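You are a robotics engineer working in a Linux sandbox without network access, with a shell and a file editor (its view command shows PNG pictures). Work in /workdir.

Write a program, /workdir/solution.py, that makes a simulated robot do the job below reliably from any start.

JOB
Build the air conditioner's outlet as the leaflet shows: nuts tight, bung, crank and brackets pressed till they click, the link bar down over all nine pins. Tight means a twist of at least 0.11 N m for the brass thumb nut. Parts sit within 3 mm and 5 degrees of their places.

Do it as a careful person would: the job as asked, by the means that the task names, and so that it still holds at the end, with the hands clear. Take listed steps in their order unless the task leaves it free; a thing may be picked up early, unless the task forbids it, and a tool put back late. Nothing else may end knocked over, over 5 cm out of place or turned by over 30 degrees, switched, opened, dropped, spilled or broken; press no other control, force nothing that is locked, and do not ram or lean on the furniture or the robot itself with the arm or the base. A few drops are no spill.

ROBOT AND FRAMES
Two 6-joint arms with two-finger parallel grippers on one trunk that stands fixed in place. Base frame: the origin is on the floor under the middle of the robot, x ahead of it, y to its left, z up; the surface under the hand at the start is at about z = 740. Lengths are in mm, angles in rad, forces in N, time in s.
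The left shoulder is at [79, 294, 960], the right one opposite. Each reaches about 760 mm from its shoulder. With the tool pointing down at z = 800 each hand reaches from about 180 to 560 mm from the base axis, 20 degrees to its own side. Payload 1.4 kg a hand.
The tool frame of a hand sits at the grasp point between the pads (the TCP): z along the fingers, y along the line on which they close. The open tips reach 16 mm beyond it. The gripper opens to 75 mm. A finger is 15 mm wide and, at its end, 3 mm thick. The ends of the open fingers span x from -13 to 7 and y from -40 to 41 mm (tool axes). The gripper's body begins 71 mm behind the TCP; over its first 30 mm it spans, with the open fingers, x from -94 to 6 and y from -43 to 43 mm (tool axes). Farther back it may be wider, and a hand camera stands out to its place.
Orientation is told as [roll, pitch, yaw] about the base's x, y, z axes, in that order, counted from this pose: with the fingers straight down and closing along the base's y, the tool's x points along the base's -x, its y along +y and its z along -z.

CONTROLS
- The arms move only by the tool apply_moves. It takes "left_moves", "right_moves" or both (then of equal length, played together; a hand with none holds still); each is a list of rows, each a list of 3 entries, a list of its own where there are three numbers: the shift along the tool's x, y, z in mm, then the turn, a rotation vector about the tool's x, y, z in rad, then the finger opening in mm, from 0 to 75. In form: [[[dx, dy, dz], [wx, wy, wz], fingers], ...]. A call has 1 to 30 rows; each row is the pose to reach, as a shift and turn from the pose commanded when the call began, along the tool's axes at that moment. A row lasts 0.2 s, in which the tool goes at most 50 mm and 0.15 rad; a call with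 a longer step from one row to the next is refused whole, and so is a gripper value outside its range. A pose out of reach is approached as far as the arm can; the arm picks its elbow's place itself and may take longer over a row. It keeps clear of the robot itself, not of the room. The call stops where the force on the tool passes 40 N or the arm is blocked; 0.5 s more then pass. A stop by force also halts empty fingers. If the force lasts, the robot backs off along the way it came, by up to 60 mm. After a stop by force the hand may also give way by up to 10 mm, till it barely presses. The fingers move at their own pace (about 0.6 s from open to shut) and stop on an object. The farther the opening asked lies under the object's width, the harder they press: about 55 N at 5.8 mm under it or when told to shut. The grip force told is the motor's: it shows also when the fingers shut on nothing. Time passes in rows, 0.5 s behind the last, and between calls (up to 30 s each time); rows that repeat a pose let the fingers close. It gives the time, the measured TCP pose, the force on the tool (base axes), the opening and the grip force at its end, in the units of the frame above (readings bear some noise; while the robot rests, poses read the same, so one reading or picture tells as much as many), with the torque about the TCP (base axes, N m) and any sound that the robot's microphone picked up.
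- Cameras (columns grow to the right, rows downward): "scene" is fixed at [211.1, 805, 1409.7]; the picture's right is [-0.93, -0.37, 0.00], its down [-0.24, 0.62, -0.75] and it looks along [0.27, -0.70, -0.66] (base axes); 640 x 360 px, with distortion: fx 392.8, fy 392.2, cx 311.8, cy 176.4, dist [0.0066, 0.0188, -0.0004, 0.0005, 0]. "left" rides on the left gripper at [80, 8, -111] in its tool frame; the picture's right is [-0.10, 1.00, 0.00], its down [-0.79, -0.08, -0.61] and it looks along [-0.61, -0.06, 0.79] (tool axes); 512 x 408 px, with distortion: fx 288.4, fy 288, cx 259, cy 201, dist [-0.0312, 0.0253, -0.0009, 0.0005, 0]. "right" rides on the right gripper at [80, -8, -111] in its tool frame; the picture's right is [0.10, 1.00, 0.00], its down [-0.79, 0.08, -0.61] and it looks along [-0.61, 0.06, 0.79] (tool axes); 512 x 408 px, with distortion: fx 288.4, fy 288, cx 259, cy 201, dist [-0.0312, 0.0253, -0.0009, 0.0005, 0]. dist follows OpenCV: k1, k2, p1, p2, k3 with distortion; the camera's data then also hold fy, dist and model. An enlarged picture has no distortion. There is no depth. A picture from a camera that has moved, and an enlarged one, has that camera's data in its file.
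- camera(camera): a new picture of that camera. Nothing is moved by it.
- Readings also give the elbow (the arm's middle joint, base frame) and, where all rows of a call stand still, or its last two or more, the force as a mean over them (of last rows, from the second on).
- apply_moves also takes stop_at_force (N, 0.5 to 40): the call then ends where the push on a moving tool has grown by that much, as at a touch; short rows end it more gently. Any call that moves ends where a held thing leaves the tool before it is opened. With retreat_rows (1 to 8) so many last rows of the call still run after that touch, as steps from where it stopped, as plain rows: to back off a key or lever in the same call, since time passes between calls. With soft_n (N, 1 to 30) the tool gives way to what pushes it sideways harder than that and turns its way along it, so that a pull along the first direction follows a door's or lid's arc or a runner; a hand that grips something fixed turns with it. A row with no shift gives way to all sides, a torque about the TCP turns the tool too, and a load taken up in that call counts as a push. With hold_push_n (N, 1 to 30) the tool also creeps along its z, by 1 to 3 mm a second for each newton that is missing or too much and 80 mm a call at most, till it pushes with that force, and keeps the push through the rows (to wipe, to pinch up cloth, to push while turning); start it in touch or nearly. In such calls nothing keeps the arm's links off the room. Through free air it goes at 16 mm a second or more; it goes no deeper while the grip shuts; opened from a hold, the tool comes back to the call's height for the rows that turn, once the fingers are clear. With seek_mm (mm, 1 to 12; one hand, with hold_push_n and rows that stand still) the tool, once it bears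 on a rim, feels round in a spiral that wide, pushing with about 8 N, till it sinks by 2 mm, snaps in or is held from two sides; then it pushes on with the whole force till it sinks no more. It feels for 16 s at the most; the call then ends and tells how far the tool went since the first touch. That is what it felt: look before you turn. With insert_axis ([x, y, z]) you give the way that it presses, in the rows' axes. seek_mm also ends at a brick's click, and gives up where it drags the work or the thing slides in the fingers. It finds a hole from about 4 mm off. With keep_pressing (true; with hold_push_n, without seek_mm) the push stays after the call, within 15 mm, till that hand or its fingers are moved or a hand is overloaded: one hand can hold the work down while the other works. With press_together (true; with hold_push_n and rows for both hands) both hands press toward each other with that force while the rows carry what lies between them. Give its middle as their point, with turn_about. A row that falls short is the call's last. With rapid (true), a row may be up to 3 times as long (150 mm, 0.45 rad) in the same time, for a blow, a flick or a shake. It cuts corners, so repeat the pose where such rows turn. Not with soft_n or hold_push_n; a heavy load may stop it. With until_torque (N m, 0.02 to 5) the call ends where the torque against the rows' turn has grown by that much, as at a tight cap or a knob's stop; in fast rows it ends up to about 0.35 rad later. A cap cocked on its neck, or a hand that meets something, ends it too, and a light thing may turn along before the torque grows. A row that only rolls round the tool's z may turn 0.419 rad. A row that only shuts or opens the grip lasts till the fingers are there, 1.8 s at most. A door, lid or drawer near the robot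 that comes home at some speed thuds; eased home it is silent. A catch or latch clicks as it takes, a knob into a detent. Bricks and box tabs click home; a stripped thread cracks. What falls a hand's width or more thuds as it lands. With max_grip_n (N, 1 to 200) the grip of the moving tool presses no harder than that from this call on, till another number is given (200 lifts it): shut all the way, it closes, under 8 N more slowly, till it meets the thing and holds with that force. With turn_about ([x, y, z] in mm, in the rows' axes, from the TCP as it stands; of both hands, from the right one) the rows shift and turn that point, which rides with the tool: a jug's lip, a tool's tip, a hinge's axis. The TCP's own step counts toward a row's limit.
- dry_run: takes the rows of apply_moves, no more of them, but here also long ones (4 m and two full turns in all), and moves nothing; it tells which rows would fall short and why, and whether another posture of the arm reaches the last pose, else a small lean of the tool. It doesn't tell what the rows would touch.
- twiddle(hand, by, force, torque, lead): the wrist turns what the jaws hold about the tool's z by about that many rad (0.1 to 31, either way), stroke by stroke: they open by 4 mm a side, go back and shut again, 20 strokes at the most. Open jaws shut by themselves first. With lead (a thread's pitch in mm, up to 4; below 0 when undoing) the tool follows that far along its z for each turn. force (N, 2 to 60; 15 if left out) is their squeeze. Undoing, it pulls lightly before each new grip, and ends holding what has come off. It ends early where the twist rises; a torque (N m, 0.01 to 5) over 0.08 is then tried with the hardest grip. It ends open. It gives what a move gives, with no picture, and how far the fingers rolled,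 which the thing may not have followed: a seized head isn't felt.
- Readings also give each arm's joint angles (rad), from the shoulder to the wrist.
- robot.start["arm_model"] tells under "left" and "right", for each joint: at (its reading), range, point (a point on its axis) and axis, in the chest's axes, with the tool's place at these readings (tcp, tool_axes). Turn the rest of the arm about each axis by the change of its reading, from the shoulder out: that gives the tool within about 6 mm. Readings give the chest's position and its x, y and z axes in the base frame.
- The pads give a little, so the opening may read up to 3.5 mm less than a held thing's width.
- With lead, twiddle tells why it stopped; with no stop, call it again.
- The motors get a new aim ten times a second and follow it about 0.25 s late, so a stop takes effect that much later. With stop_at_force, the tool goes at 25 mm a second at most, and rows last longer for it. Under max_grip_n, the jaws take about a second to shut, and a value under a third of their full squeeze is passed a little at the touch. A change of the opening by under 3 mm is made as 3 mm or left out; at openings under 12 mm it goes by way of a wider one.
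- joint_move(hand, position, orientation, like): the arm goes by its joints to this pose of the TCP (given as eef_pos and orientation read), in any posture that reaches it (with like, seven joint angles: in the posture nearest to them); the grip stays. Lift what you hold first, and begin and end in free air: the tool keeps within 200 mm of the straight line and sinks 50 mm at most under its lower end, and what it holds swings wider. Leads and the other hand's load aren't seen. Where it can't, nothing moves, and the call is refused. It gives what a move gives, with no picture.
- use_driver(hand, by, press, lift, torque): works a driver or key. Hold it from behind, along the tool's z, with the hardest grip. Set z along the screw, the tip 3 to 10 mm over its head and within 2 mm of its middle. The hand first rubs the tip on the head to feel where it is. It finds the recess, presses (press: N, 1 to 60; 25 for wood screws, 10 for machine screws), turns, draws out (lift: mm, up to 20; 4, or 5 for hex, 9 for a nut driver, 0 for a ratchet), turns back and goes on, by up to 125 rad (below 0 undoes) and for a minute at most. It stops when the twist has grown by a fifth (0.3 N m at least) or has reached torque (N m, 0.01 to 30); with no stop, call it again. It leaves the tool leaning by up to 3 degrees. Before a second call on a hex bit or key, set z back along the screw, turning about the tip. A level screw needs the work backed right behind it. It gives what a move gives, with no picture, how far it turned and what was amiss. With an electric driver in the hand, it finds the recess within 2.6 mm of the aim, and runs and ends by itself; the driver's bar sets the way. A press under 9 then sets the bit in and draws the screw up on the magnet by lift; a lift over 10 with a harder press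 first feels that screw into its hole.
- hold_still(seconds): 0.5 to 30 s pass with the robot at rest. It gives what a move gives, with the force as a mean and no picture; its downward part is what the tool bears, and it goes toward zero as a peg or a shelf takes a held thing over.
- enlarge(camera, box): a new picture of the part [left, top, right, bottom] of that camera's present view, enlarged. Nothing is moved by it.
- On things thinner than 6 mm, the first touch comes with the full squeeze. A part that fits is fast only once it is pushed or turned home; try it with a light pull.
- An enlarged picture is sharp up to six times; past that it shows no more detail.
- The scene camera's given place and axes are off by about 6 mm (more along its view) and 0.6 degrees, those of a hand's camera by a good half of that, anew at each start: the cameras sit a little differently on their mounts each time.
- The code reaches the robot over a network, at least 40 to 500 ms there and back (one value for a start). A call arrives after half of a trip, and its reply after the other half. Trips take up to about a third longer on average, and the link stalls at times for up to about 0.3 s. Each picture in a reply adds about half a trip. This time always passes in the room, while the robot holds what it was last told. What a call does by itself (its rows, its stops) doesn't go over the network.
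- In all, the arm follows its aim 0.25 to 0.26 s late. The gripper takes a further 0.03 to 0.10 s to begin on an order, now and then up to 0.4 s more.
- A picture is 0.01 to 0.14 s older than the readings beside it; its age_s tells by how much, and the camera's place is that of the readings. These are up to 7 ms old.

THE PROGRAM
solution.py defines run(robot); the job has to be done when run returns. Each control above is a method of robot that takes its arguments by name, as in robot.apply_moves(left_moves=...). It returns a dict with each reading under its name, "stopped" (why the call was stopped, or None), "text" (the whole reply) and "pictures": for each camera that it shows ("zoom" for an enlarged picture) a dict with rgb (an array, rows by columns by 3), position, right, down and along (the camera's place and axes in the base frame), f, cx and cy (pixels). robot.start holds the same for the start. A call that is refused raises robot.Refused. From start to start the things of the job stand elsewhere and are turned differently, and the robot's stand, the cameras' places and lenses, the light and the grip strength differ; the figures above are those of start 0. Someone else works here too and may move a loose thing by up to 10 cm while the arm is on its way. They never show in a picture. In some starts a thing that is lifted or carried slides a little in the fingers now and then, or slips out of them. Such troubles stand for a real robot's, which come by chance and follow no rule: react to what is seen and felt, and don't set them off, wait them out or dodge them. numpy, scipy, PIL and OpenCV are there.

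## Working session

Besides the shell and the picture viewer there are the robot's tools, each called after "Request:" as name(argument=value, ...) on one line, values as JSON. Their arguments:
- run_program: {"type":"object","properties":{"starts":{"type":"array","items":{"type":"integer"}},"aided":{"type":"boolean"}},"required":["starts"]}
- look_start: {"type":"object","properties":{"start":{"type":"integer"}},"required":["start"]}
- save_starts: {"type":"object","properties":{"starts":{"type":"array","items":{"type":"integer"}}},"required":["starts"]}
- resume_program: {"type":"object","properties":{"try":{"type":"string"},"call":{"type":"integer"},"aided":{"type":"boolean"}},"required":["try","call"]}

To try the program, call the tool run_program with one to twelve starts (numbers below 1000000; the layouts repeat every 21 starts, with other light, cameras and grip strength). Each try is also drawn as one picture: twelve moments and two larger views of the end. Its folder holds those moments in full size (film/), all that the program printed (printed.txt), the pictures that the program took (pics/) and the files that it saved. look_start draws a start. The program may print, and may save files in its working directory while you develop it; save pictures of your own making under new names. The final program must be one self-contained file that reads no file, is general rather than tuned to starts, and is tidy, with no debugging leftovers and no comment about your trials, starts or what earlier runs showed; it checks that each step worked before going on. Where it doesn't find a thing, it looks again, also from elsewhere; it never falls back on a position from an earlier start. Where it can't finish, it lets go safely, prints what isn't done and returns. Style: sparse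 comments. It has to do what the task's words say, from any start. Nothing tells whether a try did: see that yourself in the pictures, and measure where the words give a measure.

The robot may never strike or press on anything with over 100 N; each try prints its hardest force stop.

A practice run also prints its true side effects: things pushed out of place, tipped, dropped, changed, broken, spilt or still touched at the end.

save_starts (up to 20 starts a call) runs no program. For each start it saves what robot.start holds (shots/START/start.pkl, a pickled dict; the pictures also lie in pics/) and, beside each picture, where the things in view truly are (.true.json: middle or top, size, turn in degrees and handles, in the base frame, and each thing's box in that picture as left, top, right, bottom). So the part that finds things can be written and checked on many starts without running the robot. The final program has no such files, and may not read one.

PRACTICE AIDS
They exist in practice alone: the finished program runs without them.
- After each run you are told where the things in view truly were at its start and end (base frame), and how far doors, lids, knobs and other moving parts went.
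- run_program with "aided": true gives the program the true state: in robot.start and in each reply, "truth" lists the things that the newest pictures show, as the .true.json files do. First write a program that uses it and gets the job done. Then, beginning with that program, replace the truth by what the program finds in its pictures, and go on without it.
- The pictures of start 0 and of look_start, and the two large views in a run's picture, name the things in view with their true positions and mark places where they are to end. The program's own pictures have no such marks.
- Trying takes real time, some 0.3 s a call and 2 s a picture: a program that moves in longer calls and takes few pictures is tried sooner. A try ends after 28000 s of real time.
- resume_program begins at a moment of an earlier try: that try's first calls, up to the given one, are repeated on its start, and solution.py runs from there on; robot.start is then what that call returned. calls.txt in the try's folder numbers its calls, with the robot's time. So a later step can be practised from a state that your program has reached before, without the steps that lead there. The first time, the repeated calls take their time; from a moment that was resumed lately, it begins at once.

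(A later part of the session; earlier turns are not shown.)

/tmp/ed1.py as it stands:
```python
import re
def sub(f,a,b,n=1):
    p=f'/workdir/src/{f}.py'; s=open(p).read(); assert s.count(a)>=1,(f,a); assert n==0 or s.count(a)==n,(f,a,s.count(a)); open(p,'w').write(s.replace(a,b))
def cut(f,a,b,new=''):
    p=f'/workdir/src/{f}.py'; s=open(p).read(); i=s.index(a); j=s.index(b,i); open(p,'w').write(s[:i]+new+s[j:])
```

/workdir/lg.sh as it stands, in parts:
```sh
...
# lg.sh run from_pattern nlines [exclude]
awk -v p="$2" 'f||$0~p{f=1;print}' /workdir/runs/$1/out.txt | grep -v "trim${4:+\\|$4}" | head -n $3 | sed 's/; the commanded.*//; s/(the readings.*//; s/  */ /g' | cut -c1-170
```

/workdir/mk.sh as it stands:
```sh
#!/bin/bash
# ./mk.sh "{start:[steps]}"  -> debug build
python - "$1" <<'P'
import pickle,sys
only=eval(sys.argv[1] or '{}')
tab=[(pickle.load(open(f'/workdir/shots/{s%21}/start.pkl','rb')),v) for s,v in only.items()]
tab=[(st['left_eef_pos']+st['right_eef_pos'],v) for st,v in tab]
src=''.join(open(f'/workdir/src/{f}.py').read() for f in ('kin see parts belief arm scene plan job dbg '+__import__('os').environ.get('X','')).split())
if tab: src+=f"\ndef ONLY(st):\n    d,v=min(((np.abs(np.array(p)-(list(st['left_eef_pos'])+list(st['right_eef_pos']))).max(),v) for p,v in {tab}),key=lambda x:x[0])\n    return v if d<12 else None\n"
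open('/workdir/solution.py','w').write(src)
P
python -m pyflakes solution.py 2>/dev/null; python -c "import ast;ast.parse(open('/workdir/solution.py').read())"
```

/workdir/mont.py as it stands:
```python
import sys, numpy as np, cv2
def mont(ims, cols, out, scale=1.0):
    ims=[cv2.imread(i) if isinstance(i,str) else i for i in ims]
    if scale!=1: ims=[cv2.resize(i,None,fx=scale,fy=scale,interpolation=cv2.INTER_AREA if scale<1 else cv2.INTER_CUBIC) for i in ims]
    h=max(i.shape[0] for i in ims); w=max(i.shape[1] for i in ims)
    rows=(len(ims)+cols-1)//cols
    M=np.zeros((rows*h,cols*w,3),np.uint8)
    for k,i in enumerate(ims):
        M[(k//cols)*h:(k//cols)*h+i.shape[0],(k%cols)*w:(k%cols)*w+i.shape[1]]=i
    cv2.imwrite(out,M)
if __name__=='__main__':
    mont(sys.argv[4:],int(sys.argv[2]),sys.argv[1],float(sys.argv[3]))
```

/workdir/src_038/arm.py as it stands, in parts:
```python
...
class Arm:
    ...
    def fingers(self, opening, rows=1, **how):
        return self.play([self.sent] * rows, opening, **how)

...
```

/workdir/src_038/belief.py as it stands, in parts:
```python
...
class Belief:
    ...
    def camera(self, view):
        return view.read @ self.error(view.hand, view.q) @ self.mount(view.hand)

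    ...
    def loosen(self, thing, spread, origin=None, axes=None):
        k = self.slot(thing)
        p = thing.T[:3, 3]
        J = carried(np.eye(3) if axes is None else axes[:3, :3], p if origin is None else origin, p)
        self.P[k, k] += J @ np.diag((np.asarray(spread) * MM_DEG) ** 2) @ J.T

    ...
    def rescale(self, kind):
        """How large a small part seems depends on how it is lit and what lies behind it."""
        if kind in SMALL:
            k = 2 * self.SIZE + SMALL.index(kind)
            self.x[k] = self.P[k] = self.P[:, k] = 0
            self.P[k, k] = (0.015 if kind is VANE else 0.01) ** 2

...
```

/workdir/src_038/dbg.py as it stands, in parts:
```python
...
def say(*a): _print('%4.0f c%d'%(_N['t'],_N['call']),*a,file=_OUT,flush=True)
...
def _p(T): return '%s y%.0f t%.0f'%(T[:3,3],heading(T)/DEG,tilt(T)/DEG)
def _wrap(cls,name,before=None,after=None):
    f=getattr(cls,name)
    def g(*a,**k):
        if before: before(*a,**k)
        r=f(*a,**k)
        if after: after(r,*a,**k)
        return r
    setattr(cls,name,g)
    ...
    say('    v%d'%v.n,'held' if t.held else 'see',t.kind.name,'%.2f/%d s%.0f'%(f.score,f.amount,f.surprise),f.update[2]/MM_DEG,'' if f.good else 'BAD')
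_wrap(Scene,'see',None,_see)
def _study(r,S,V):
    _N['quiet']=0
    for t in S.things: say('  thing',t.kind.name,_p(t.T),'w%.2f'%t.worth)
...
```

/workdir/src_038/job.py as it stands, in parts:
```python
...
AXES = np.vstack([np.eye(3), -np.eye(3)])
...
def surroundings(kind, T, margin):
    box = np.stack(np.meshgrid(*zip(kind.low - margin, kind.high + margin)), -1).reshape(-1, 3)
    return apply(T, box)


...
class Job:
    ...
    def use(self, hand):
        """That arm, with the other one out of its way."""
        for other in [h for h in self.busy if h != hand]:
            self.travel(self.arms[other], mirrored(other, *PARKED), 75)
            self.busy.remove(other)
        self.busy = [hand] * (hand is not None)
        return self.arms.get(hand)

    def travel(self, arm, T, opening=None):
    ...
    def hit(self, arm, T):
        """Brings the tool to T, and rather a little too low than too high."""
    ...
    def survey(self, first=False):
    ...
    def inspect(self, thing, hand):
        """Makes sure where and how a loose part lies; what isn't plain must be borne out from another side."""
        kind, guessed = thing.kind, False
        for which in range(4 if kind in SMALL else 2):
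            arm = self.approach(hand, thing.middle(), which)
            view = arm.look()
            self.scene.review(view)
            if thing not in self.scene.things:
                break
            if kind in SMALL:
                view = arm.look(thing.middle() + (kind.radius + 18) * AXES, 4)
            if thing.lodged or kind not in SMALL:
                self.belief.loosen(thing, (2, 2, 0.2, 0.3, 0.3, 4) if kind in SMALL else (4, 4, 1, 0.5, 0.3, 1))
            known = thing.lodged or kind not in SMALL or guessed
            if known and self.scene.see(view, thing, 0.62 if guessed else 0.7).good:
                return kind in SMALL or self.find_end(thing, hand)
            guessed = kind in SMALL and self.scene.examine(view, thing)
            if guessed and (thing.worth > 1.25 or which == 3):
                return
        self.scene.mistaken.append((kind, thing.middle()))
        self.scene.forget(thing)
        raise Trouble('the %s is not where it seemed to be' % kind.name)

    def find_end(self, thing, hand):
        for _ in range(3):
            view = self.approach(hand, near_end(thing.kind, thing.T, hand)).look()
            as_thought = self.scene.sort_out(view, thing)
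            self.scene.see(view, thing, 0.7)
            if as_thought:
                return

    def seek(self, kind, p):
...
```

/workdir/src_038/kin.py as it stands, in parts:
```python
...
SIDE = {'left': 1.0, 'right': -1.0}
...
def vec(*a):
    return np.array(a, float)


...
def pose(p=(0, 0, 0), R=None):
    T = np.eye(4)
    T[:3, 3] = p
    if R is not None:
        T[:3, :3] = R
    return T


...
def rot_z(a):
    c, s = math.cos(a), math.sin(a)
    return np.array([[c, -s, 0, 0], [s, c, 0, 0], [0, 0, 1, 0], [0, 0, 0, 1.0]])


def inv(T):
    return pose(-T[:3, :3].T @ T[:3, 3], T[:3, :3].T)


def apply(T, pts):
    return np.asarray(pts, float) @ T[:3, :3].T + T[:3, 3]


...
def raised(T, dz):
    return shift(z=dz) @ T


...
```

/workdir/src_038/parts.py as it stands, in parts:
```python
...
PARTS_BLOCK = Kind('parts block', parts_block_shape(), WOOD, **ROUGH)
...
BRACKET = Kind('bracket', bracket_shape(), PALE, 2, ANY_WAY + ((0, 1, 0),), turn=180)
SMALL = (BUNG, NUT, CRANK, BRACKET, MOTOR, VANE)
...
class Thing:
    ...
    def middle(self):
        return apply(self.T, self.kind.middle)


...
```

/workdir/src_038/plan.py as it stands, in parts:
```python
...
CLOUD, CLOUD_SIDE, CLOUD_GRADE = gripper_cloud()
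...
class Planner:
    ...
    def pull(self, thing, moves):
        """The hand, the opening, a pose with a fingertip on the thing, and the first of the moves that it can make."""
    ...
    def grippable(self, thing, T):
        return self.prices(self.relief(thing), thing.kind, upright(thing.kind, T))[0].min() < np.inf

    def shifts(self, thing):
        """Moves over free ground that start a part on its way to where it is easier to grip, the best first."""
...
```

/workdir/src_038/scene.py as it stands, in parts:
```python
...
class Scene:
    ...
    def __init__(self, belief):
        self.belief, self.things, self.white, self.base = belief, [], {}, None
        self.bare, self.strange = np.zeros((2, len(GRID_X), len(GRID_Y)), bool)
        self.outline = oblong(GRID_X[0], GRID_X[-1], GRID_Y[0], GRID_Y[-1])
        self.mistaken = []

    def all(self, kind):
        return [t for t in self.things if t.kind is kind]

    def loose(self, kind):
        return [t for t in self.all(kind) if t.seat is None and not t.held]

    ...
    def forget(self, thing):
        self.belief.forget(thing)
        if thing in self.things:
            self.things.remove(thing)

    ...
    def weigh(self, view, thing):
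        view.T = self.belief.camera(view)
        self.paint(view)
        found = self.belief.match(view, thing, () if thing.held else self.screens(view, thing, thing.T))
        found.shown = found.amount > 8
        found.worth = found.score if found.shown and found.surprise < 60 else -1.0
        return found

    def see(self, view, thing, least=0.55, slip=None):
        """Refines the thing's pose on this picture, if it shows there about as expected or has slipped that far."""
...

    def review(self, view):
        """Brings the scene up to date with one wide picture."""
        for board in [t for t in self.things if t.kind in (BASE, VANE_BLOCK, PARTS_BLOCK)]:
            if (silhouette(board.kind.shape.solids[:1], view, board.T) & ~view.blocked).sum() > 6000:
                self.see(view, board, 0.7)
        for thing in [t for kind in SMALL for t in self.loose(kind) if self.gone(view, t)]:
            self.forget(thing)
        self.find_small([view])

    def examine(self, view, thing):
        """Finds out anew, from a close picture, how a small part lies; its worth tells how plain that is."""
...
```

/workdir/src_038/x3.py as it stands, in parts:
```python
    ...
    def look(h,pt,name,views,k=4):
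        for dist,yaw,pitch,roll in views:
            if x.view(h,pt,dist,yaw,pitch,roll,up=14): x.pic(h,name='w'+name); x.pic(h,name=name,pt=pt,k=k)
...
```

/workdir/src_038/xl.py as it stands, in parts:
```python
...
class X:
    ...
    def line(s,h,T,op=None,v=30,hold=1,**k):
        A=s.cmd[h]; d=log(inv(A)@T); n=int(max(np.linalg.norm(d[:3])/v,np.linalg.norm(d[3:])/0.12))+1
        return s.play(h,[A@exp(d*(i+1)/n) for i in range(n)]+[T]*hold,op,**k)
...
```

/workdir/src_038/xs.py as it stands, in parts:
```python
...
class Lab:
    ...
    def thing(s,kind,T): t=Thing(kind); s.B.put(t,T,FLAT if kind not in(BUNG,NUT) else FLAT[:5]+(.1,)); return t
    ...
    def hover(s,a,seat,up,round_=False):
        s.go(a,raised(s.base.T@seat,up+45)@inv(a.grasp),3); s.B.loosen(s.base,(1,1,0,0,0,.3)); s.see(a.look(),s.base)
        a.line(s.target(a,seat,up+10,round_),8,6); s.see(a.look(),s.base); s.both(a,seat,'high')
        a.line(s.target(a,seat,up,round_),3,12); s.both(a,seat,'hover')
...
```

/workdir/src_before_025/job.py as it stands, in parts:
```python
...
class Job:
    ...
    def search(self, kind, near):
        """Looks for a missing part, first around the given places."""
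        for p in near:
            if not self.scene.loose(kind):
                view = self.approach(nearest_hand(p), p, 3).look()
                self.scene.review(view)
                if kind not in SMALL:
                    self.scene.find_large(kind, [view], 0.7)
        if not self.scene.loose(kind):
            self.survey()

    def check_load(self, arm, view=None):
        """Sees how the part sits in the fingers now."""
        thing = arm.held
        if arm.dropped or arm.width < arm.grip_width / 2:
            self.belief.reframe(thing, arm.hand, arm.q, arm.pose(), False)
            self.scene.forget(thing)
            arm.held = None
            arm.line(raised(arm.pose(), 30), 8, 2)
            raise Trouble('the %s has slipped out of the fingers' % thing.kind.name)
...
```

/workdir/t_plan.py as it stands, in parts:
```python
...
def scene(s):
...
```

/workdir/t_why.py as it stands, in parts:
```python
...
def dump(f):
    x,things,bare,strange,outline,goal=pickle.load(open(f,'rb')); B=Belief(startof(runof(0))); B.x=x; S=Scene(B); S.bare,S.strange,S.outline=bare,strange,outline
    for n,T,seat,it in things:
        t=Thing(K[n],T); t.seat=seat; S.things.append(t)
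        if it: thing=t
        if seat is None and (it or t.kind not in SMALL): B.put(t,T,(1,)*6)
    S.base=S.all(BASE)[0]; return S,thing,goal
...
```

```bash
cd /workdir && cat > /tmp/e.py <<'E'
exec(open('/tmp/ed1.py').read())
sub('scene',"        self.mistaken = []\n","        self.mistaken, self.right_way = [], 0.0\n")
sub('scene','''    def review(self, view):
        """Brings the scene up to date with one wide picture."""
''','''    def turn_round(self, view, board):
        """The parts block's ends differ only by their holes, which parts may have hidden at first."""
        T, score = board.T, self.weigh(view, board).score
        board.T = T @ rot_z(math.pi)
        self.right_way += score - self.weigh(view, board).score
        if self.right_way < -0.1:
            self.right_way = -self.right_way
        else:
            board.T = T

    def review(self, view):
        """Brings the scene up to date with one wide picture."""
''')
sub('scene',"""> 6000:
                self.see(view, board, 0.7)
""","""> 6000:
                if board.kind is PARTS_BLOCK:
                    self.turn_round(view, board)
                self.see(view, board, 0.7)
""")
s=open('/workdir/src/dbg.py').read()
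s=s.replace("_wrap(Scene,'see',None,_see)\n","_wrap(Scene,'see',None,_see)\n_wrap(Scene,'turn_round',None,lambda r,S,v,b:say('    way %.2f'%S.right_way,_p(b.T)))\n")
open('/workdir/src/dbg.py','w').write(s)
E
python /tmp/e.py
ctx(){ grep -v "trim\|misfit\|see base" runs/$1/out.txt | grep -B$3 -A$4 "$2" | sed 's/; the commanded.*//; s/(the readings.*//; s/  */ /g' | cut -c1-150; echo ----; }
ctx 038_start110 "PRINT again" 12 4; ctx 038_start114 "PRINT again" 9 6
```

```text
1294 c690 release w 1.6
1297 c694 v258 see vane 0.82/92 s0 [-0.3 0. 0.6 -0. -0. 0. ] 
1297 c694 measure vane [15. 12.9 5.3] [ 0. -0. 0.] ray [ 0. -5. 8.7] base [498.1 62.3] -95.9
1297 c694 FITTED vane base [498.1 62.3 739.5] y-96 t0
1297 c694 FIT vane [-25. 13. 5.] cpu211
1305 c697 v259 see vane block 0.99/70 s2 [-1.5 1. 0.6 0.2 0.1 0. ] 
1305 c698 v260 see vane 0.86/104 s0 [ 0. -0. 0.9 0.1 0.4 0. ] 
1305 c698 examine vane True [195.5 203.3 740. ] y1 t0 w1.35
1305 c698 carry vane left w46.5 cost5.2 from [194.4 201.6 787.5] y-179 t10 to [512.1 87.2 792. ] y84 t10 base
1316 c701 v261 see vane 0.00/0 s0 [ 0. 0. 0. -0. 0. -0.] BAD
1318 c703 v262 see vane 0.00/0 s0 [ 0. 0. 0. -0. 0. -0.] BAD
1321 c704 ! l F [0.3 1.1 2.6] M [0.0, 0.05, 0.01] z796.4 w 60.8 left hand out of reach, approached as far as the arm can: row 8 (row 8: the arm would 
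1321 c704 PRINT again: the arm was stopped
1325 c707 v263 see vane block 1.00/69 s1 [-1.2 0.7 0.4 0.1 0.1 -0. ] 
1325 c708 v264 see vane 0.87/104 s0 [ 0.1 -0.1 0.5 0.1 0.4 0. ] 
1325 c708 examine vane True [195.4 203.3 740. ] y1 t0 w1.37
1325 c708 carry vane left w46.5 cost5.5 from [195.5 201.6 783.5] y-179 t0 to [512. 86. 788.] y84 t0 base
----
1650 c821 measure vane [55.2 12.5 5.2] [-0.2 0. 0.2] ray [ 1.8 -5.6 8.1] base [507.5 110.8] -90.8
1650 c823 v295 see vane 0.83/92 s0 [-0.2 0.5 0. -0.1 0.3 0.3] 
1650 c823 measure vane [14.2 12.7 5. ] [-0.5 -0.1 0.4] ray [ 3.5 -5.3 7.7] base [507.5 110.8] -90.8
1663 c827 v297 see vane 0.81/85 s0 [ 0.3 -0.1 -0.3 0.1 0.2 -0.1] 
1663 c827 measure vane [-25. 13. 4.8] [-0.4 0.1 0.1] ray [-1.9 -5.3 8.3] base [507. 109.7] -91.2
1663 c827 FIT link bar [-13.5 30. 60.8] cpu251
1672 c830 v298 see link bar 0.61/158 s0 [ 0.1 -1.5 -0.2 -0.2 0.1 -0.2] BAD
1677 c832 v299 see link bar 0.64/235 s0 [-0. -1.8 -0.2 0. -0.1 -0.1] BAD
1677 c832 forget link bar [285.4 92.9 759.4] y88 t2
1677 c832 PRINT again: the link bar is not where it seemed to be
1684 c836 v301 see vane 0.77/93 s0 [-0.1 0.2 0.1 0.1 -0.1 -0.1] 
1684 c836 measure vane [-64.9 13.1 4.6] [-0.6 0.1 -0.1] ray [ 0.1 -4.3 9. ] base [507.1 110. ] -91.0
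1684 c838 v303 see vane 0.86/88 s0 [ 0.5 -0. -0.9 -0.2 0.3 -0.2] 
1684 c838 measure vane [-105.6 13.2 4.4] [-0.7 -0.1 0.1] ray [ 1.9 -4.3 8.8] base [507.1 110.2] -91.0
1684 c840 v305 see vane 0.91/93 s0 [ 0.2 0.3 -0.2 -0.2 -0.1 0.1] 
1684 c840 measure vane [-145.4 13. 5. ] [-0.3 0.1 0.1] ray [ 3.5 -4.1 8.4] base [507. 110.3] -91.1
--
1735 c862 v318 see link bar 0.84/123 s5 [-2.6 -0.4 2.7 1. 3.1 0.3] 
1741 c865 sort_out [284.8 25.7 757.5] y-93 t17
1741 c865 sorted False [286.2 55.7 756.5] y-93 t17
1741 c865 v319 see link bar 0.64/191 s6 [ 2.6 10.5 -0.8 0.1 0.1 -0.3] BAD
1748 c867 sort_out [286.2 55.7 756.5] y-93 t17
1748 c867 sorted True [286.2 55.7 756.5] y-93 t17
1748 c867 v320 see link bar 0.67/163 s6 [ 2.4 10.1 0.2 0.3 0.1 -0.4] BAD
1748 c867 carry link bar right w23.4 cost11.6 from [281.9 88.1 778. ] y-3 t2 to [286.1 38.3 781.3] y178 t15 table
1781 c872 v321 see link bar 0.27/231 s1 [-2.5 -2.4 0.1 -0.1 0. 0. ] BAD
1781 c872 PRINT again: the link bar does not lie as it did
1790 c876 v323 see vane 0.90/89 s0 [-0.6 0.2 0.9 -0.1 -0.2 0.2] 
1790 c876 measure vane [-65.2 12.7 5.4] [-0.4 0. 0.2] ray [ 3.4 -8. 4.9] base [503.6 111.6] -91.0
1790 c878 v325 see vane 0.82/89 s1 [-1. -0.7 1.1 0.2 -0.4 0.2] 
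1790 c878 measure vane [-105.2 12.7 5.3] [-0.4 0. 0.3] ray [ 5. -7.4 4.5] base [503.4 112.3] -91.0
1790 c880 v327 see vane 0.71/87 s0 [-0.7 -0.8 0.5 -0. -0.1 0.1] 
1790 c880 measure vane [-145. 12.6 5.4] [-0.2 0. 0.1] ray [ 6.2 -6.7 4.1] base [503.3 112.3] -91.0
--
1811 c890 v335 see vane 0.78/81 s1 [ 1. -1.2 -0.6 0.2 -0.5 0.1] 
1811 c890 measure vane [14.3 12.7 5.3] [-0.3 -0.2 0.4] ray [ 6.2 -3.7 6.9] base [504.7 112.1] -90.9
1811 c892 v337 see vane 0.56/31 s0 [ 0.5 -0.4 -0.5 -0.2 0.2 0.5] BAD
1811 c892 measure vane None ray [ 7. -3.4 6.3] base [504.7 112.2] -91.0
1825 c896 v339 see vane 0.84/86 s0 [ 0.7 -0.2 -0.6 0.2 -0.2 0.1] 
1825 c896 measure vane [-25.7 12.6 5.3] [-0.1 0.1 0.6] ray [ 2.8 -7.3 6.2] base [503.2 112.2] -91.1
1833 c899 v340 see link bar 0.68/126 s3 [-3.4 -7. -1.6 0.2 -0.1 0.1] BAD
1837 c901 v341 see link bar 0.48/211 s5 [-1.6 -5.2 -3.6 0.7 0.2 -0.1] BAD
1837 c901 forget link bar [286.2 55.7 756.5] y-93 t17
1837 c901 PRINT again: the link bar is not where it seemed to be
1845 c905 v343 see vane 0.88/87 s0 [ 0. -1. -0.1 0.1 0.1 0.3] 
1845 c905 measure vane [-64.3 12.8 5.2] [-0.5 0.1 0.4] ray [ 3.2 -8.1 4.9] base [502.4 113.5] -91.1
1845 c907 v345 see vane 0.89/88 s0 [-0.3 -0.5 0.1 0.1 0.1 0.2] 
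1845 c907 measure vane [-104.9 12.6 5.3] [-0.4 0.1 0.5] ray [ 4.8 -7.5 4.5] base [502.6 113.4] -91.1
1845 c909 v347 see vane 0.74/96 s0 [-0.3 -0.3 0.1 0.1 0. 0. ] 
1845 c909 measure vane [-144.8 12.5 5.4] [-0.2 0.1 0.2] ray [ 6. -6.9 4.1] base [502.5 113.1] -91.1
----
```

```bash
cd /workdir && grep -n "link bar\|sort_out\|sorted\|search" runs/038_start114/out.txt | cut -c1-150 | head -44; python mont.py v/a.jpg 3 0.85 runs/038_start114/v{298,299,318,319,320,321}.jpg
```

```text
30:  92 c51   thing link bar [285.5  93.3 759.5] y88 t2 w0.82
879:1663 c827 FIT link bar [-13.5  30.   60.8] cpu251
882:1672 c830     v298 see link bar 0.61/158 s0 [ 0.1 -1.5 -0.2 -0.2  0.1 -0.2] BAD
885:1677 c832     v299 see link bar 0.64/235 s0 [-0.  -1.8 -0.2  0.  -0.1 -0.1] BAD
886:1677 c832   forget link bar [285.4  92.9 759.4] y88 t2
887:1677 c832 PRINT again: the link bar is not where it seemed to be
939:1701 c854  search link bar
944:1729 c860     v317 see link bar 0.68/146 s1 [ 0.6 -1.4 -2.8 -0.4 -1.  -0.3] BAD
946:1735 c862     v318 see link bar 0.84/123 s5 [-2.6 -0.4  2.7  1.   3.1  0.3] 
948:1741 c865  sort_out [284.8  25.7 757.5] y-93 t17
949:1741 c865  sorted False [286.2  55.7 756.5] y-93 t17
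950:1741 c865     v319 see link bar 0.64/191 s6 [ 2.6 10.5 -0.8  0.1  0.1 -0.3] BAD
952:1748 c867  sort_out [286.2  55.7 756.5] y-93 t17
953:1748 c867  sorted True [286.2  55.7 756.5] y-93 t17
954:1748 c867     v320 see link bar 0.67/163 s6 [ 2.4 10.1  0.2  0.3  0.1 -0.4] BAD
955:1748 c867  carry link bar right w23.4 cost11.6 from [281.9  88.1 778. ] y-3 t2 to [286.1  38.3 781.3] y178 t15 table
958:1781 c872     v321 see link bar 0.27/231 s1 [-2.5 -2.4  0.1 -0.1  0.   0. ] BAD
959:1781 c872 PRINT again: the link bar does not lie as it did
1017:1833 c899     v340 see link bar 0.68/126 s3 [-3.4 -7.  -1.6  0.2 -0.1  0.1] BAD
1020:1837 c901     v341 see link bar 0.48/211 s5 [-1.6 -5.2 -3.6  0.7  0.2 -0.1] BAD
1021:1837 c901   forget link bar [286.2  55.7 756.5] y-93 t17
1022:1837 c901 PRINT again: the link bar is not where it seemed to be
1078:1872 c925  search link bar
1084:1896 c933     v361 see link bar 0.79/125 s2 [-1.8 -0.5 -0.1  0.  -1.9 -0.5] 
1086:1902 c936  sort_out [279.6 -12.1 757.7] y-93 t1
1087:1902 c936  sorted False [282.8  57.8 756.8] y-93 t1
1088:1902 c936     v362 see link bar 0.64/157 s7 [ 1.6 10.5  1.5  0.3 -0.2  0.1] BAD
1090:1918 c939  sort_out [282.8  57.8 756.8] y-93 t1
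1091:1918 c939  sorted True [282.8  57.8 756.8] y-93 t1
1092:1918 c939     v363 see link bar 0.81/163 s10 [ 2.8 11.7  2.   0.3 -0.4  0. ] 
1093:1918 c939  carry link bar left w14.0 cost3.6 from [285.6 102.9 772.1] y87 t15 to [535.3 158.4 814.5] y89 t15 base
1095:1946 c942     v364 see link bar 0.98/181 s4 [ 0.7 -0.7  0.8  0.2  0.4  0.2] 
1097:1949 c944     v365 see link bar 0.98/175 s3 [ 0.  -0.5  0.4  0.1  0.1 -0. ] 
1098:1952 c946     v366 see link bar 0.99/138 s1 [-0.3  0.3 -0.1  0.2  0.1 -0. ] 
1099:1957 c950     v367 held link bar 0.96/115 s3 [-0.4 -0.1  0.2  1.5 -0.4 -0.5] 
1105:1962 c954     v369 held link bar 0.96/98 s1 [0.2 0.1 0.  0.1 0.3 0. ] 
1109:1966 c956     v370 held link bar 0.95/98 s1 [ 0.2  0.  -0.1 -0.1  0.2  0.1] 
1113:1969 c958     v371 held link bar 0.99/97 s2 [ 0.1 -0.  -0.2 -0.   0.2  0.1] 
1120:1975 c963     v373 see link bar 0.99/167 s1 [ 0.6  1.3  1.5  0.   0.  -0.1] 
1121:1975 c963  measure link bar [-14.7  30.6  62.2] [-0.1  0.1 -0.1] ray [-7.2 -0.1  7. ] base [506.7 111.1] -91.1
1124:1975 c963 FITTED link bar base [506.7 111.1 739.5] y-91 t0
1375:2385 c1171  sort_out [356.8  69.1 760.6] y88 t1
1376:2385 c1171  sorted True [356.8  69.1 760.6] y88 t1
1388:2412 c1185     v456 see link bar 0.87/110 s3 [-0.4 -2.8 -0.9 -0.1 -0.2 -0.2] 
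```

View /workdir/v/a.jpg

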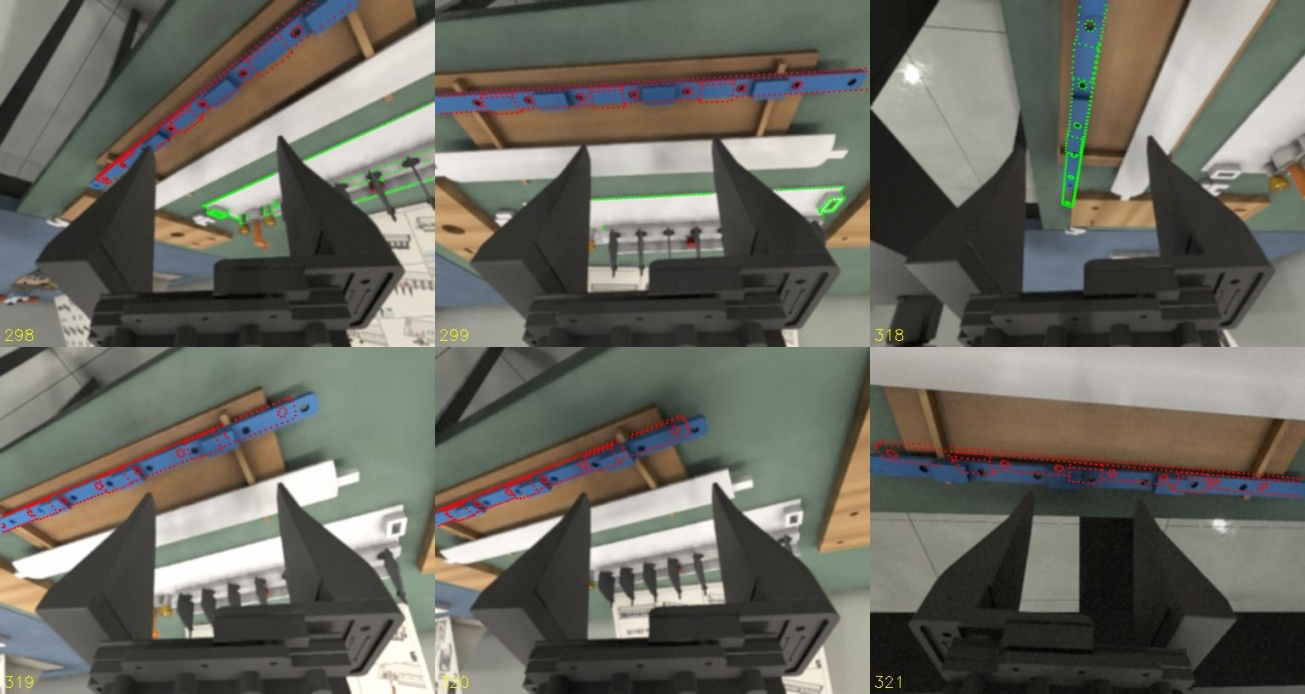

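```bash
cd /workdir && cat > /tmp/e.py <<'E'
exec(open('/tmp/ed1.py').read())
cut('job',"            if kind in SMALL:\n                view = arm.look(thing.middle() + (kind.radius + 18)","            if guessed and (thing.worth > 1.25",
"""            if kind not in SMALL:
                self.belief.loosen(thing, (4, 4, 1, 0.5, 0.3, 1))
                found = self.scene.see(view, thing, 0.7)
                if found.worth > 0.5 and self.find_end(thing, hand) or found.good:
                    return
                continue
            view = arm.look(thing.middle() + (kind.radius + 18) * AXES, 4)
            if thing.lodged:
                self.belief.loosen(thing, (2, 2, 0.2, 0.3, 0.3, 4))
            if (thing.lodged or guessed) and self.scene.see(view, thing, 0.62 if guessed else 0.7).good:
                return
            guessed = self.scene.examine(view, thing)
""")
sub('job',"""    def find_end(self, thing, hand):
""",'''    def find_end(self, thing, hand):
        """Says whether the long part's end shows, once it has been sorted out."""
''')
sub('job',"""            self.scene.see(view, thing, 0.7)
            if as_thought:
                return
""","""            shows = self.scene.see(view, thing, 0.7).good
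            if as_thought:
                break
        return shows
""")
E
python /tmp/e.py
ctx(){ grep -v "trim\|misfit\|see base\|held vane" runs/$1/out.txt | grep -B$3 -A$4 "$2" | sed 's/; the commanded.*//; s/(the readings.*//; s/  */ /g' | cut -c1-140; echo ----; }
ctx 038_start111 "PRINT again" 34 5; ctx 038_start113 "vane does not go" 30 5
```

```text
1325 c628 at [0.1 0. 6. ] [ 0.1 -0. -0.1] F [-1.1 -0.2 1.2]
1327 c629 placed F [ 1. -0.9 2. ]
1327 c629 release w 1.8
1330 c633 v222 see vane 0.86/103 s0 [-0.7 0.6 1.1 0.2 0.1 -0.1] 
1330 c633 measure vane [-185.5 12.8 5.4] [-0.1 0.2 -0.1] ray [ 0. -5.3 8.5] base [501.8 -22.1] -90.3
1330 c633 FITTED vane base [501.8 -22.1 739.4] y-90 t0
1330 c633 FIT vane [95. 13. 5.] cpu223
1339 c636 v223 see vane block 0.93/127 s9 [-0.7 2.7 -0.3 0.2 0.2 0.4] 
1339 c637 v224 see vane 0.81/117 s0 [ 0.3 0.1 0.4 -0. 0.2 0. ] 
1339 c637 examine vane True [309.4 403.4 740. ] y60 t0 w1.39
1339 c637 carry vane left w46.4 cost8.3 from [307.5 395.6 773.2] y-115 t40 to [ 511.8 -109.4 777.6] y95 t40 base
1347 c640 v225 see vane 0.85/162 s1 [-0.8 0.2 0.1 0. 0.2 0.2] 
1350 c642 v226 see vane 0.77/139 s0 [ 0.3 -0.2 -0.1 0.1 0.1 0.1] 
1355 c644 v227 see vane 0.86/170 s2 [ 0.6 -0.2 0.4 -0.6 0.5 0. ] 
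1362 c649 picked inhand [-0.4 0. -0.7 0.1 1.1 0.2]
1362 c649 place w 45.4 53.0
1369 c653 at [-1.1 1.7 33.7] [ 0.6 0.1 -0. ] F [ 0.7 -1. -0.7]
1369 c653 put_back
1369 c653 refuges [('[326.8 312.5 745.2] y-60 t0', 10, np.float64(4.1)), ('[309.4 403.4 740. ] y60 t0', 0, np.float64(12.1))]
1369 c653 place w 45.4 53.1
1377 c656 v231 see vane block 0.99/159 s7 [-0.9 2.1 -2.1 0.1 0.5 0.2] 
1377 c657 v232 see vane block 0.99/186 s1 [ 0.1 0. -0.2 0. 0.1 -0. ] 
1377 c657 at [ 0.2 -1.4 35.8] [ 0.1 -0.4 -0.2] F [1.1 1.2 0.3]
1381 c659 v233 see vane block 1.00/149 s3 [ 0. 0.7 -0.6 0.1 0.1 0.1] 
1381 c659 at [-0.5 -0.7 13.5] [-0.3 -0.1 -0.2] F [-1.3 0.4 2.6]
1384 c661 v234 see vane block 0.98/131 s1 [ 0.1 -2.1 -1.6 0. 0.2 -0.3] 
1384 c661 at [ 0.5 -1.4 8.1] [-0.7 -0. 0.2] F [-7.8 4.8 20.3]
1388 c664 v235 see vane block 1.00/138 s1 [ 0.5 -0.2 -0.4 0. 0.1 0.4] 
1391 c666 v236 see vane block 1.00/149 s3 [ 0. 0.6 -0.6 0.1 0.1 0.1] 
1391 c666 at [ 0.7 0. 13.6] [-0. -0.3 -0.2] F [-0.1 0.1 1.4]
1399 c669 v237 see vane block 0.99/120 s0 [ 0.4 -1.3 0. -0. -0. 0. ] 
1399 c669 at [-0.5 -0.3 4.6] [ 0.1 0.4 -0.1] F [-0.9 -0.4 0.5]
1402 c670 placed F [-0.8 -1. 3.6]
1402 c670 release w 45.4
1405 c672 PRINT again: the vane does not go in
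1410 c675 v238 see vane block 1.00/129 s5 [-1.5 -0.7 -0. -0.1 0.1 0.3] 
1410 c676 v239 see vane 0.89/112 s0 [-0.7 -0.1 1. 0.1 0.3 -1.2] 
1410 c676 carry vane left w2.5 cost6.6 from [324.6 310.3 797.2] y-151 t45 to [ 511. -117.3 796.4] y180 t45 base
1416 c679 v240 see vane 0.83/131 s2 [-1.4 -1.1 -0.4 0. 0.2 0.2] 
1419 c681 v241 see vane 0.85/119 s0 [-0.3 -0.1 0.3 0.1 0.1 0.1] 
----
1498 c773 at [ 1.7 -0.7 8. ] [-0.1 -0.4 -0.2] F [-4. 3.5 3. ]
1500 c775 at [1.9 0.1 7.5] [ 0.1 -0.6 -0.2] F [ 4.4 -3.3 6.3]
1507 c780 at [-0.4 1.2 11.5] [ 0.2 -0.1 -0.1] F [ 1. -0.9 -1.7]
1516 c783 at [ 1. -1.5 7.9] [-0.2 -0.5 0. ] F [ 2.8 -3.3 3.5]
1522 c788 at [ 0.4 0. 13.5] [-0. -0.2 0.2] F [-4.1 1.9 0.5]
1531 c791 at [ 0.6 -0.6 8.3] [-0.1 -0.1 -0.1] F [-1.9 1.3 3.3]
1532 c793 at [ 0.8 -0.8 7.7] [-0.1 -0.1 -0.1] F [-3.5 2.8 4.5]
1540 c798 at [ 0.4 -0.6 14.6] [-0.2 -0.2 -0.2] F [-5.7 6. 0.3]
1548 c801 at [ 1. -0.8 8.3] [-0.1 -0.2 0. ] F [ 2.6 -2.3 4.2]
1550 c803 at [ 1.1 -0.9 7.5] [-0. -0.2 -0. ] F [-4.7 2.8 7.1]
1557 c808 at [ 0.4 -0.7 14.2] [-0.1 0.4 -0.1] F [-2.4 3. 0.2]
1566 c811 at [ 1.9 -1.4 8.3] [-0.4 -0.3 -0. ] F [0.1 0.6 2.7]
1568 c813 at [ 2.1 -1.1 7.4] [-0.3 -0.3 -0. ] F [-1. 1.2 6.1]
1575 c818 at [ 0. -0.1 14.4] [-0.1 -0.1 0. ] F [ 0.1 -0.6 1.4]
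1583 c821 at [ 2. -1.1 8.2] [-0.3 -0.4 -0.1] F [ 2.3 -2.5 3.7]
1590 c826 at [-0.9 0.5 12.1] [ 0. 0.1 -0. ] F [ 5.9 -5.9 -2.2]
1598 c829 at [ 1. -0.6 7.9] [-0.1 -0.4 0.1] F [ 3.2 -3.7 4.2]
1600 c831 at [ 1.3 -0.2 7. ] [ 0. -0.4 0.1] F [ 3.6 -4.1 7.9]
1605 c834 put_back
1605 c834 refuges [('[274.5 316.1 745.2] y-120 t0', 10, np.float64(2.7)), ('[210.4 217.7 740.3] y-11 t0', 0, np.float64(10.2))]
1605 c834 place w 45.5 49.7
1611 c837 v296 see vane block 1.00/103 s5 [-0.9 2.4 1.3 -0. 0. 0.2] 
1611 c838 v297 see vane block 1.00/59 s1 [-0.5 0.1 0.5 -0. 0.1 0. ] 
1611 c838 at [ 0.7 -1.8 34.2] [-0.1 0.1 -0.3] F [-0.1 0.1 1.6]
1614 c840 v298 see vane block 1.00/34 s0 [-0. 0.1 0.1 -0. 0. -0. ] 
1614 c840 at [-0.2 0.4 12.9] [-0. 0.2 0.1] F [-0.4 -0.3 0.2]
1617 c842 v299 see vane block 1.00/27 s0 [-0.2 -0.1 -0.3 -0.2 0.2 -0. ] 
1617 c842 at [ 0.5 -0.2 4.7] [-0.1 0.2 0.2] F [-1.9 0.3 0.1]
1619 c843 placed F [-1.1 0.5 0.7]
1619 c843 release w 45.5
1623 c845 PRINT again: the vane does not go in
1629 c848 v300 see vane block 0.99/111 s2 [-0.8 -0.5 0.9 0. 0. -0.1] 
1629 c849 v301 see vane 0.86/106 s1 [-0.6 -0.2 0.6 -0. 0.7 0.3] 
1629 c849 carry vane left w2.5 cost4.2 from [268.2 320.4 799.5] y151 t20 to [477.6 -27.9 798.4] y-178 t20 base
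1634 c851 v302 see vane 0.76/110 s0 [-0.6 -0.2 0.5 -0.2 0.1 -0.1] 
1636 c853 v303 see vane 0.77/102 s1 [-0.5 -0.2 0.4 -0.1 -0.1 -0.1] 
----
```

```bash
cd /workdir && cat src/arm.py | sed -n 1,170p; grep -n "start" src/belief.py; sed -n '1188,1197p' runs/038_start128/calls.txt
```

```text
# ---------------------------------------------------------------- one arm

STIFFNESS = vec(300, 420, 380, 14, 13, 10.2)
SCATTER = np.diag((vec(0.6, 0.6, 0.9, 0.25, 0.25, 0.25) * MM_DEG) ** 2)
PLAY, NEAR_ENOUGH = 0.0025, 0.0007


class Arm:
    """Moves one hand to true poses and takes its pictures.

    The first joint has play: read and sent tell where its link stands, and its motor is led by that much."""

    def __init__(self, robot, hand, belief):
        self.robot, self.hand, self.belief = robot, hand, belief
        self.clicked = self.dropped = False
        self.link = read_joints(hand, robot.start)[0]
        self.note(robot.start)
        self.sent, self.lead, self.doubt = self.read, self.ahead, 2 * SCATTER
        self.opening = 75.0
        self.held = None

    def note(self, reply):
        self.reply = reply
        self.clicked |= 'snap' in reply['text']
        self.dropped |= 'left the tool' in reply['text']
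        read, self.q = read_pose(self.hand, reply), read_joints(self.hand, reply)
        motor = joints(self.hand, read)[0]
        self.q[0] = self.link = np.clip(self.link, motor - PLAY, motor + PLAY)
        self.ahead = motor - self.link
        self.read = self.spun(read, -self.ahead)
        self.width = reply[self.hand + '_opening']
        self.force = vec(*reply[self.hand + '_force'])

    def spun(self, T, angle):
        return about(root(self.hand), vec(0, 0, 0, 0, 0, angle)) @ T

    def pose(self):
        return self.read @ self.belief.error(self.hand, self.q)

    def aim(self, T):
        """The pose to command so that the hand truly comes to T."""
        q = self.q
        for _ in range(4):
            R = T @ inv(self.belief.error(self.hand, q))
            q = joints(self.hand, R)
        return forward(self.hand, q)

    def play(self, poses, opening=None, **how):
        """Commands these poses, a row each; says whether the hand got through them."""
        if opening is not None:
            self.opening = float(min(max(opening, 0), 75))
        poses = [T for A, B in zip([self.sent] + poses, poses) for T in between(A, B, 45, 0.14)]
        for chunk in (poses[i:i + 30] for i in range(0, len(poses), 30)):
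            origin, steps, link = self.spun(self.sent, self.lead), [], self.link
            self.lead = 0.0
            for T, turn in zip(chunk, joints(self.hand, np.array(chunk))[:, 0]):
                if abs(turn - link) > NEAR_ENOUGH:
                    if (turn - link) * self.lead < 0:
                        self.link = link
                    self.lead, link = math.copysign(PLAY, turn - link), turn
                steps.append(log(inv(origin) @ self.spun(T, self.lead)))
            for a, b in zip(steps, steps[1:]):
                turn = np.linalg.norm(b[3:])
                if turn > 2 and a[3:] @ b[3:] < 0:
                    b[3:] *= 1 - 2 * math.pi / turn
            rows = [[s[:3].tolist(), s[3:].tolist(), self.opening] for s in steps]
            self.note(self.robot.apply_moves(**{self.hand + '_moves': rows}, **how))
            if self.reply['stopped'] or 'out of reach' in self.reply['text']:
                self.sent, self.lead, self.doubt = self.read, self.ahead, 4 * SCATTER
                return not self.reply['stopped'] and gap(self.read, chunk[-1])[0] < 3
            J = carried(np.eye(3), self.sent[:3, 3], chunk[-1][:3, 3])
            self.sent, self.doubt = chunk[-1], J @ self.doubt @ J.T + 0.02 * SCATTER
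        return True

    def trim(self):
        """Rows count from the last command, which isn't told; a hand at rest in free air shows it."""
        read = self.spun(self.read, self.ahead - self.lead)
        miss = np.concatenate([(read - self.sent)[:3, 3], log(read @ inv(self.sent))[3:]])
        if miss @ np.linalg.solve(self.doubt + SCATTER, miss) > 50:
            self.doubt = self.doubt + np.outer(miss, miss)
        gain = self.doubt @ np.linalg.inv(self.doubt + SCATTER)
        self.sent = about(self.sent[:3, 3], gain @ miss) @ self.sent
        self.doubt = self.doubt - gain @ self.doubt

    def stir(self, T, rows):
        """Rows that barely move: the motors close in on their aim only while it changes."""
        return [raised(T, 0.1 * (i % 2)) for i in range(rows, 0, -1)][1:] + [T] if rows else []

    def line(self, T, step=25.0, stir=0, opening=None, **how):
        B = self.aim(T)
        return self.play(between(self.sent, B, step, step / 150) + self.stir(B, stir), opening, **how)

    def swing(self, qs, stir=0, opening=None):
        """Goes by the joints through the postures qs."""
        poses, qa = [], joints(self.hand, self.sent)
        for qb in qs:
            tenths = [forward(self.hand, q) for q in np.linspace(qa, qb, 11)]
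            far, turn = np.max([gap(a, b) for a, b in zip(tenths, tenths[1:])], 0)
            n = int(max(far / 4.0, turn / 0.0135)) + 1
            poses += [forward(self.hand, qa + (qb - qa) * (i + 1) / n) for i in range(n)]
            qa = qb
        return not poses or self.play(poses + self.stir(poses[-1], stir), opening)

    def fingers(self, opening, rows=1, **how):
        return self.play([self.sent] * rows, opening, **how)

    def leverage(self, q, point):
        """The joints' torques for a push of one newton straight down at the point."""
        _, points, axes = joint_lines(self.hand, q)
        return -np.cross(axes, point - points)[:, 2] / 1000

    def press(self, point, most, travel):
        """Pushes straight down at the point, ever harder, till a snap is heard. Joints and links give
        way aslant, so each joint is led on by as much as it will yield."""
        rest, flex = self.sent, self.belief.flex(self.hand)
        torque = self.leverage(joints(self.hand, rest), point)
        local = apply(inv(self.pose()), point)
        drive, sunk, push = 0.0, 0.0, max(self.force[2], 0)

        def lean(wanted):
            nonlocal drive, push
            drive += 0.6 * (wanted - push)
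            ok = self.swing([joints(self.hand, raised(rest, -sunk)) + torque * (drive / STIFFNESS + wanted * flex)])
            push = max(self.force[2], 0)
            return ok

        for _ in range(30):
            if self.clicked or push > most or not lean(min(push + 6, most + 2)):
                break
            true = forward(self.hand, joints(self.hand, self.read) - torque * push * flex)
            sunk = np.clip(apply(rest, local)[2] - apply(true, local)[2], 0, travel)
        if not self.reply['stopped']:
            for _ in range(6):
                if push > 3.5:
                    lean(max(push - 15, 0) * 0.8)
        return self.clicked

    def sees(self, p):
        local = apply(inv(self.pose() @ self.belief.mount(self.hand)), p)
        return 60 < local[2] < 260 and (np.abs(local[:2]) < vec(0.65, 0.5) * local[2]).all()

    def look(self, points=None, most=5.0):
        """A picture; with points, one enlarged as far as they all stay in it."""
        zoom = 1.0
        if points is not None:
            local = apply(inv(self.pose() @ self.belief.mount(self.hand)), points)
            uv = np.clip(local[:, :2] / np.maximum(local[:, 2:], 20) * self.lens[0] + self.lens[1], 0, self.lens[2])
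            zoom = min(most, (self.lens[2] / (np.ptp(uv, axis=0) + 1)).min())
        if zoom < 1.25:
            picture = self.robot.camera(camera=self.hand)['pictures'][self.hand]
        else:
            half = self.lens[2] / 2 / zoom
            middle = np.clip((uv.min(0) + uv.max(0)) / 2, half, self.lens[2] - half)
            box = np.concatenate([middle - half, middle + half]).tolist()
            picture = self.robot.enlarge(camera=self.hand, box=box)['pictures']['zoom']
        view = View(picture, self.belief.mount(self.hand))
        view.hand, view.q, view.read, view.opening, view.load = self.hand, self.q, self.read, self.width, self.held
        view.blocked = silhouette(gripper_solids(self.width), view, np.eye(4), 2 + zoom)
        self.belief.move_to(self.hand, self.q)
        view.T = self.belief.camera(view)
        return view

    @property
    def lens(self):
        picture = self.robot.start['pictures'][self.hand]
        return picture['f'], vec(picture['cx'], picture['cy']), vec(*picture['rgb'].shape[1::-1])
49:    def __init__(self, start):
50:        self.told = {hand: inv(read_pose(hand, start)) @ camera_pose(start['pictures'][hand]) for hand in SIDE}
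54:        self.q = {hand: read_joints(hand, start) for hand in SIDE}
64:        return slice(self.first[hand] + which.start, self.first[hand] + which.stop)
1188 2197.3 s apply_moves
1189 2198.8 s apply_moves
1190 2198.9 s enlarge
1191 2201.1 s apply_moves
1192 2201.2 s camera
1193 2203.7 s apply_moves
1194 2205.3 s apply_moves
1195 2205.3 s camera
1196 2205.5 s enlarge
1197 2215.9 s apply_moves
```

```bash
cd /workdir && cat > src/e4.py <<'E'

class Shim:
    def __init__(s,robot):
        s.r=robot; s.start=dict(robot.hold_still(seconds=.5)); s.start['pictures']={h:robot.camera(camera=h)['pictures'][h] for h in SIDE}
    def __getattr__(s,k): return getattr(s.r,k)
def tipat(arm,thing,what):
    P=apply(arm.pose(),(CLOUD+np.outer(CLOUD_SIDE,(0,arm.width/2,0)))[CLOUD[:,2]>10]); p=P[P[:,2].argmin()]
    say('   TIP',what,p,'in part',apply(inv(thing.T),p),'part',_p(thing.T),'F',arm.force,'q',arm.q)
def drag(self, thing):
    plan = self.planner.pull(thing, self.planner.shifts(thing))
    if plan is None: return False
    hand, opening, T, stroke = plan
    arm, touch = self.use(hand), inv(thing.T) @ T
    P=apply(touch,(CLOUD+np.outer(CLOUD_SIDE,(0,opening/2,0)))[CLOUD[:,2]>10]); W=apply(thing.T,P); say('   PLAN tip in part',P[W[:,2].argmin()])
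    arm.fingers(opening)
    self.travel(arm, raised(T, 25))
    def look(what):
        self.belief.loosen(thing,(2,2,.3,.3,.3,2)); self.scene.see(arm.look(surroundings(thing.kind, thing.T, 15), 4), thing, .55, (8,8,0,0,0,15)); tipat(arm,thing,what)
    for rise in (10, 3):
        look('before %d'%rise)
        self.hover(arm, raised(thing.T @ touch, rise))
    look('at 3'); self.hit(arm, raised(thing.T @ touch, 3)); tipat(arm,thing,'hit')
    T = raised(thing.T @ touch, -6)
    if arm.line(T, 2, 4):
        look('down')
        arm.line(pose(stroke/2) @ T, 3, 4); look('half')
        arm.line(pose(stroke) @ T, 3, 4); look('end')
    arm.line(raised(arm.pose(), 30), 5, 2)
    self.lost[thing.kind].append(thing.middle() + stroke / 2)
    self.scene.forget(thing)
    return True
def run(robot):
    J=_N['job']=Job(Shim(robot))
    try:
        J.use(None); J.survey(True)
        for t in J.scene.all(BRACKET): J.scene.forget(t)
        J.seek(BRACKET,vec(837,-304,740))
        for i in range(3):
            t=max(J.scene.loose(BRACKET),key=lambda t:t.T[0,3]); J.inspect(t,'right')
            if J.planner.grippable(t,t.T): say('GRIPPABLE'); break
            if not drag(J,t): break
            J.seek(BRACKET,J.lost[BRACKET][-1])
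    except Exception: say(_tb.format_exc()); _print(_tb.format_exc()[-300:])
    _pk.dump(_FITS,open('fits.pkl','wb'))
E
X=e4 ./mk.sh ""
```

```text
(no output)
```

Request:
resume_program(try="038_start128", call=1195)

```text
start 128: the program ran to its end; ended at 2359 s after 77 calls; force stops 2, the hardest at 40 N; side effects: none; picture: runs/039_start128/film.png
truly, at the start (base frame, mm): air outlet base middle [692.0, 9.0, 759.0], turned -88.0 degrees; vane middle [386.0, 426.0, 774.0], turned 165.0 degrees; vane middle [525.0, 424.0, 774.0], turned -178.0 degrees; vane middle [507.0, 312.0, 778.0], turned -90.0 degrees; vane middle [376.0, 169.0, 774.0], turned -1.0 degrees; vane middle [588.0, 457.0, 774.0], turned -145.0 degrees; vane middle [587.0, 268.0, 778.0], turned -90.0 degrees; vane middle [736.0, 374.0, 774.0], turned -29.0 degrees; vane middle [600.0, 390.0, 774.0], turned -94.0 degrees; swing motor middle [371.0, -322.0, 755.0], turned -103.0 degrees; link bar middle [446.0, 32.0, 763.0], turned -99.0 degrees; louvre middle [518.0, 20.0, 763.0], turned -99.0 degrees; drain bung middle [370.0, -388.0, 749.0], turned 72.0 degrees; brass thumb nut middle [711.0, -373.0, 747.0], turned -154.0 degrees; brass thumb nut middle [427.0, -233.0, 747.0], turned 8.0 degrees; louvre bracket middle [753.0, -269.0, 746.0], turned 0.0 degrees
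truly, at the end (base frame, mm): air outlet base middle [600.0, -7.0, 759.0], turned -96.0 degrees; vane middle [613.0, 17.0, 778.0], turned -95.0 degrees; vane middle [606.0, -63.0, 777.0], turned -93.0 degrees; vane middle [621.0, 97.0, 778.0], turned -96.0 degrees; vane middle [628.0, 177.0, 777.0], turned -96.0 degrees; vane middle [610.0, -22.0, 778.0], turned -98.0 degrees; vane middle [617.0, 57.0, 778.0], turned -96.0 degrees; vane middle [624.0, 136.0, 778.0], turned -96.0 degrees; link bar middle [632.0, 4.0, 805.0], turned -95.0 degrees; louvre middle [501.0, 22.0, 763.0], turned -95.0 degrees; louvre bracket middle [833.0, -304.0, 746.0], turned -7.0 degrees; louvre bracket middle [529.0, -390.0, 746.0], turned -82.0 degrees; parts block middle [549.0, -297.0, 753.0], turned -90.0 degrees; back shell middle [579.0, -612.0, 748.0], turned -93.0 degrees; regulator knob middle [408.0, 542.0, 757.0], turned -90.0 degrees; fuse cap middle [450.0, 542.0, 759.0], turned -90.0 degrees
Traceback (most recent call last):
  File "solution.py", line 3212, in run
    t=max(J.scene.loose(BRACKET),key=lambda t:t.T[0,3]); J.inspect(t,'right')
ValueError: max() iterable argument is empty
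```

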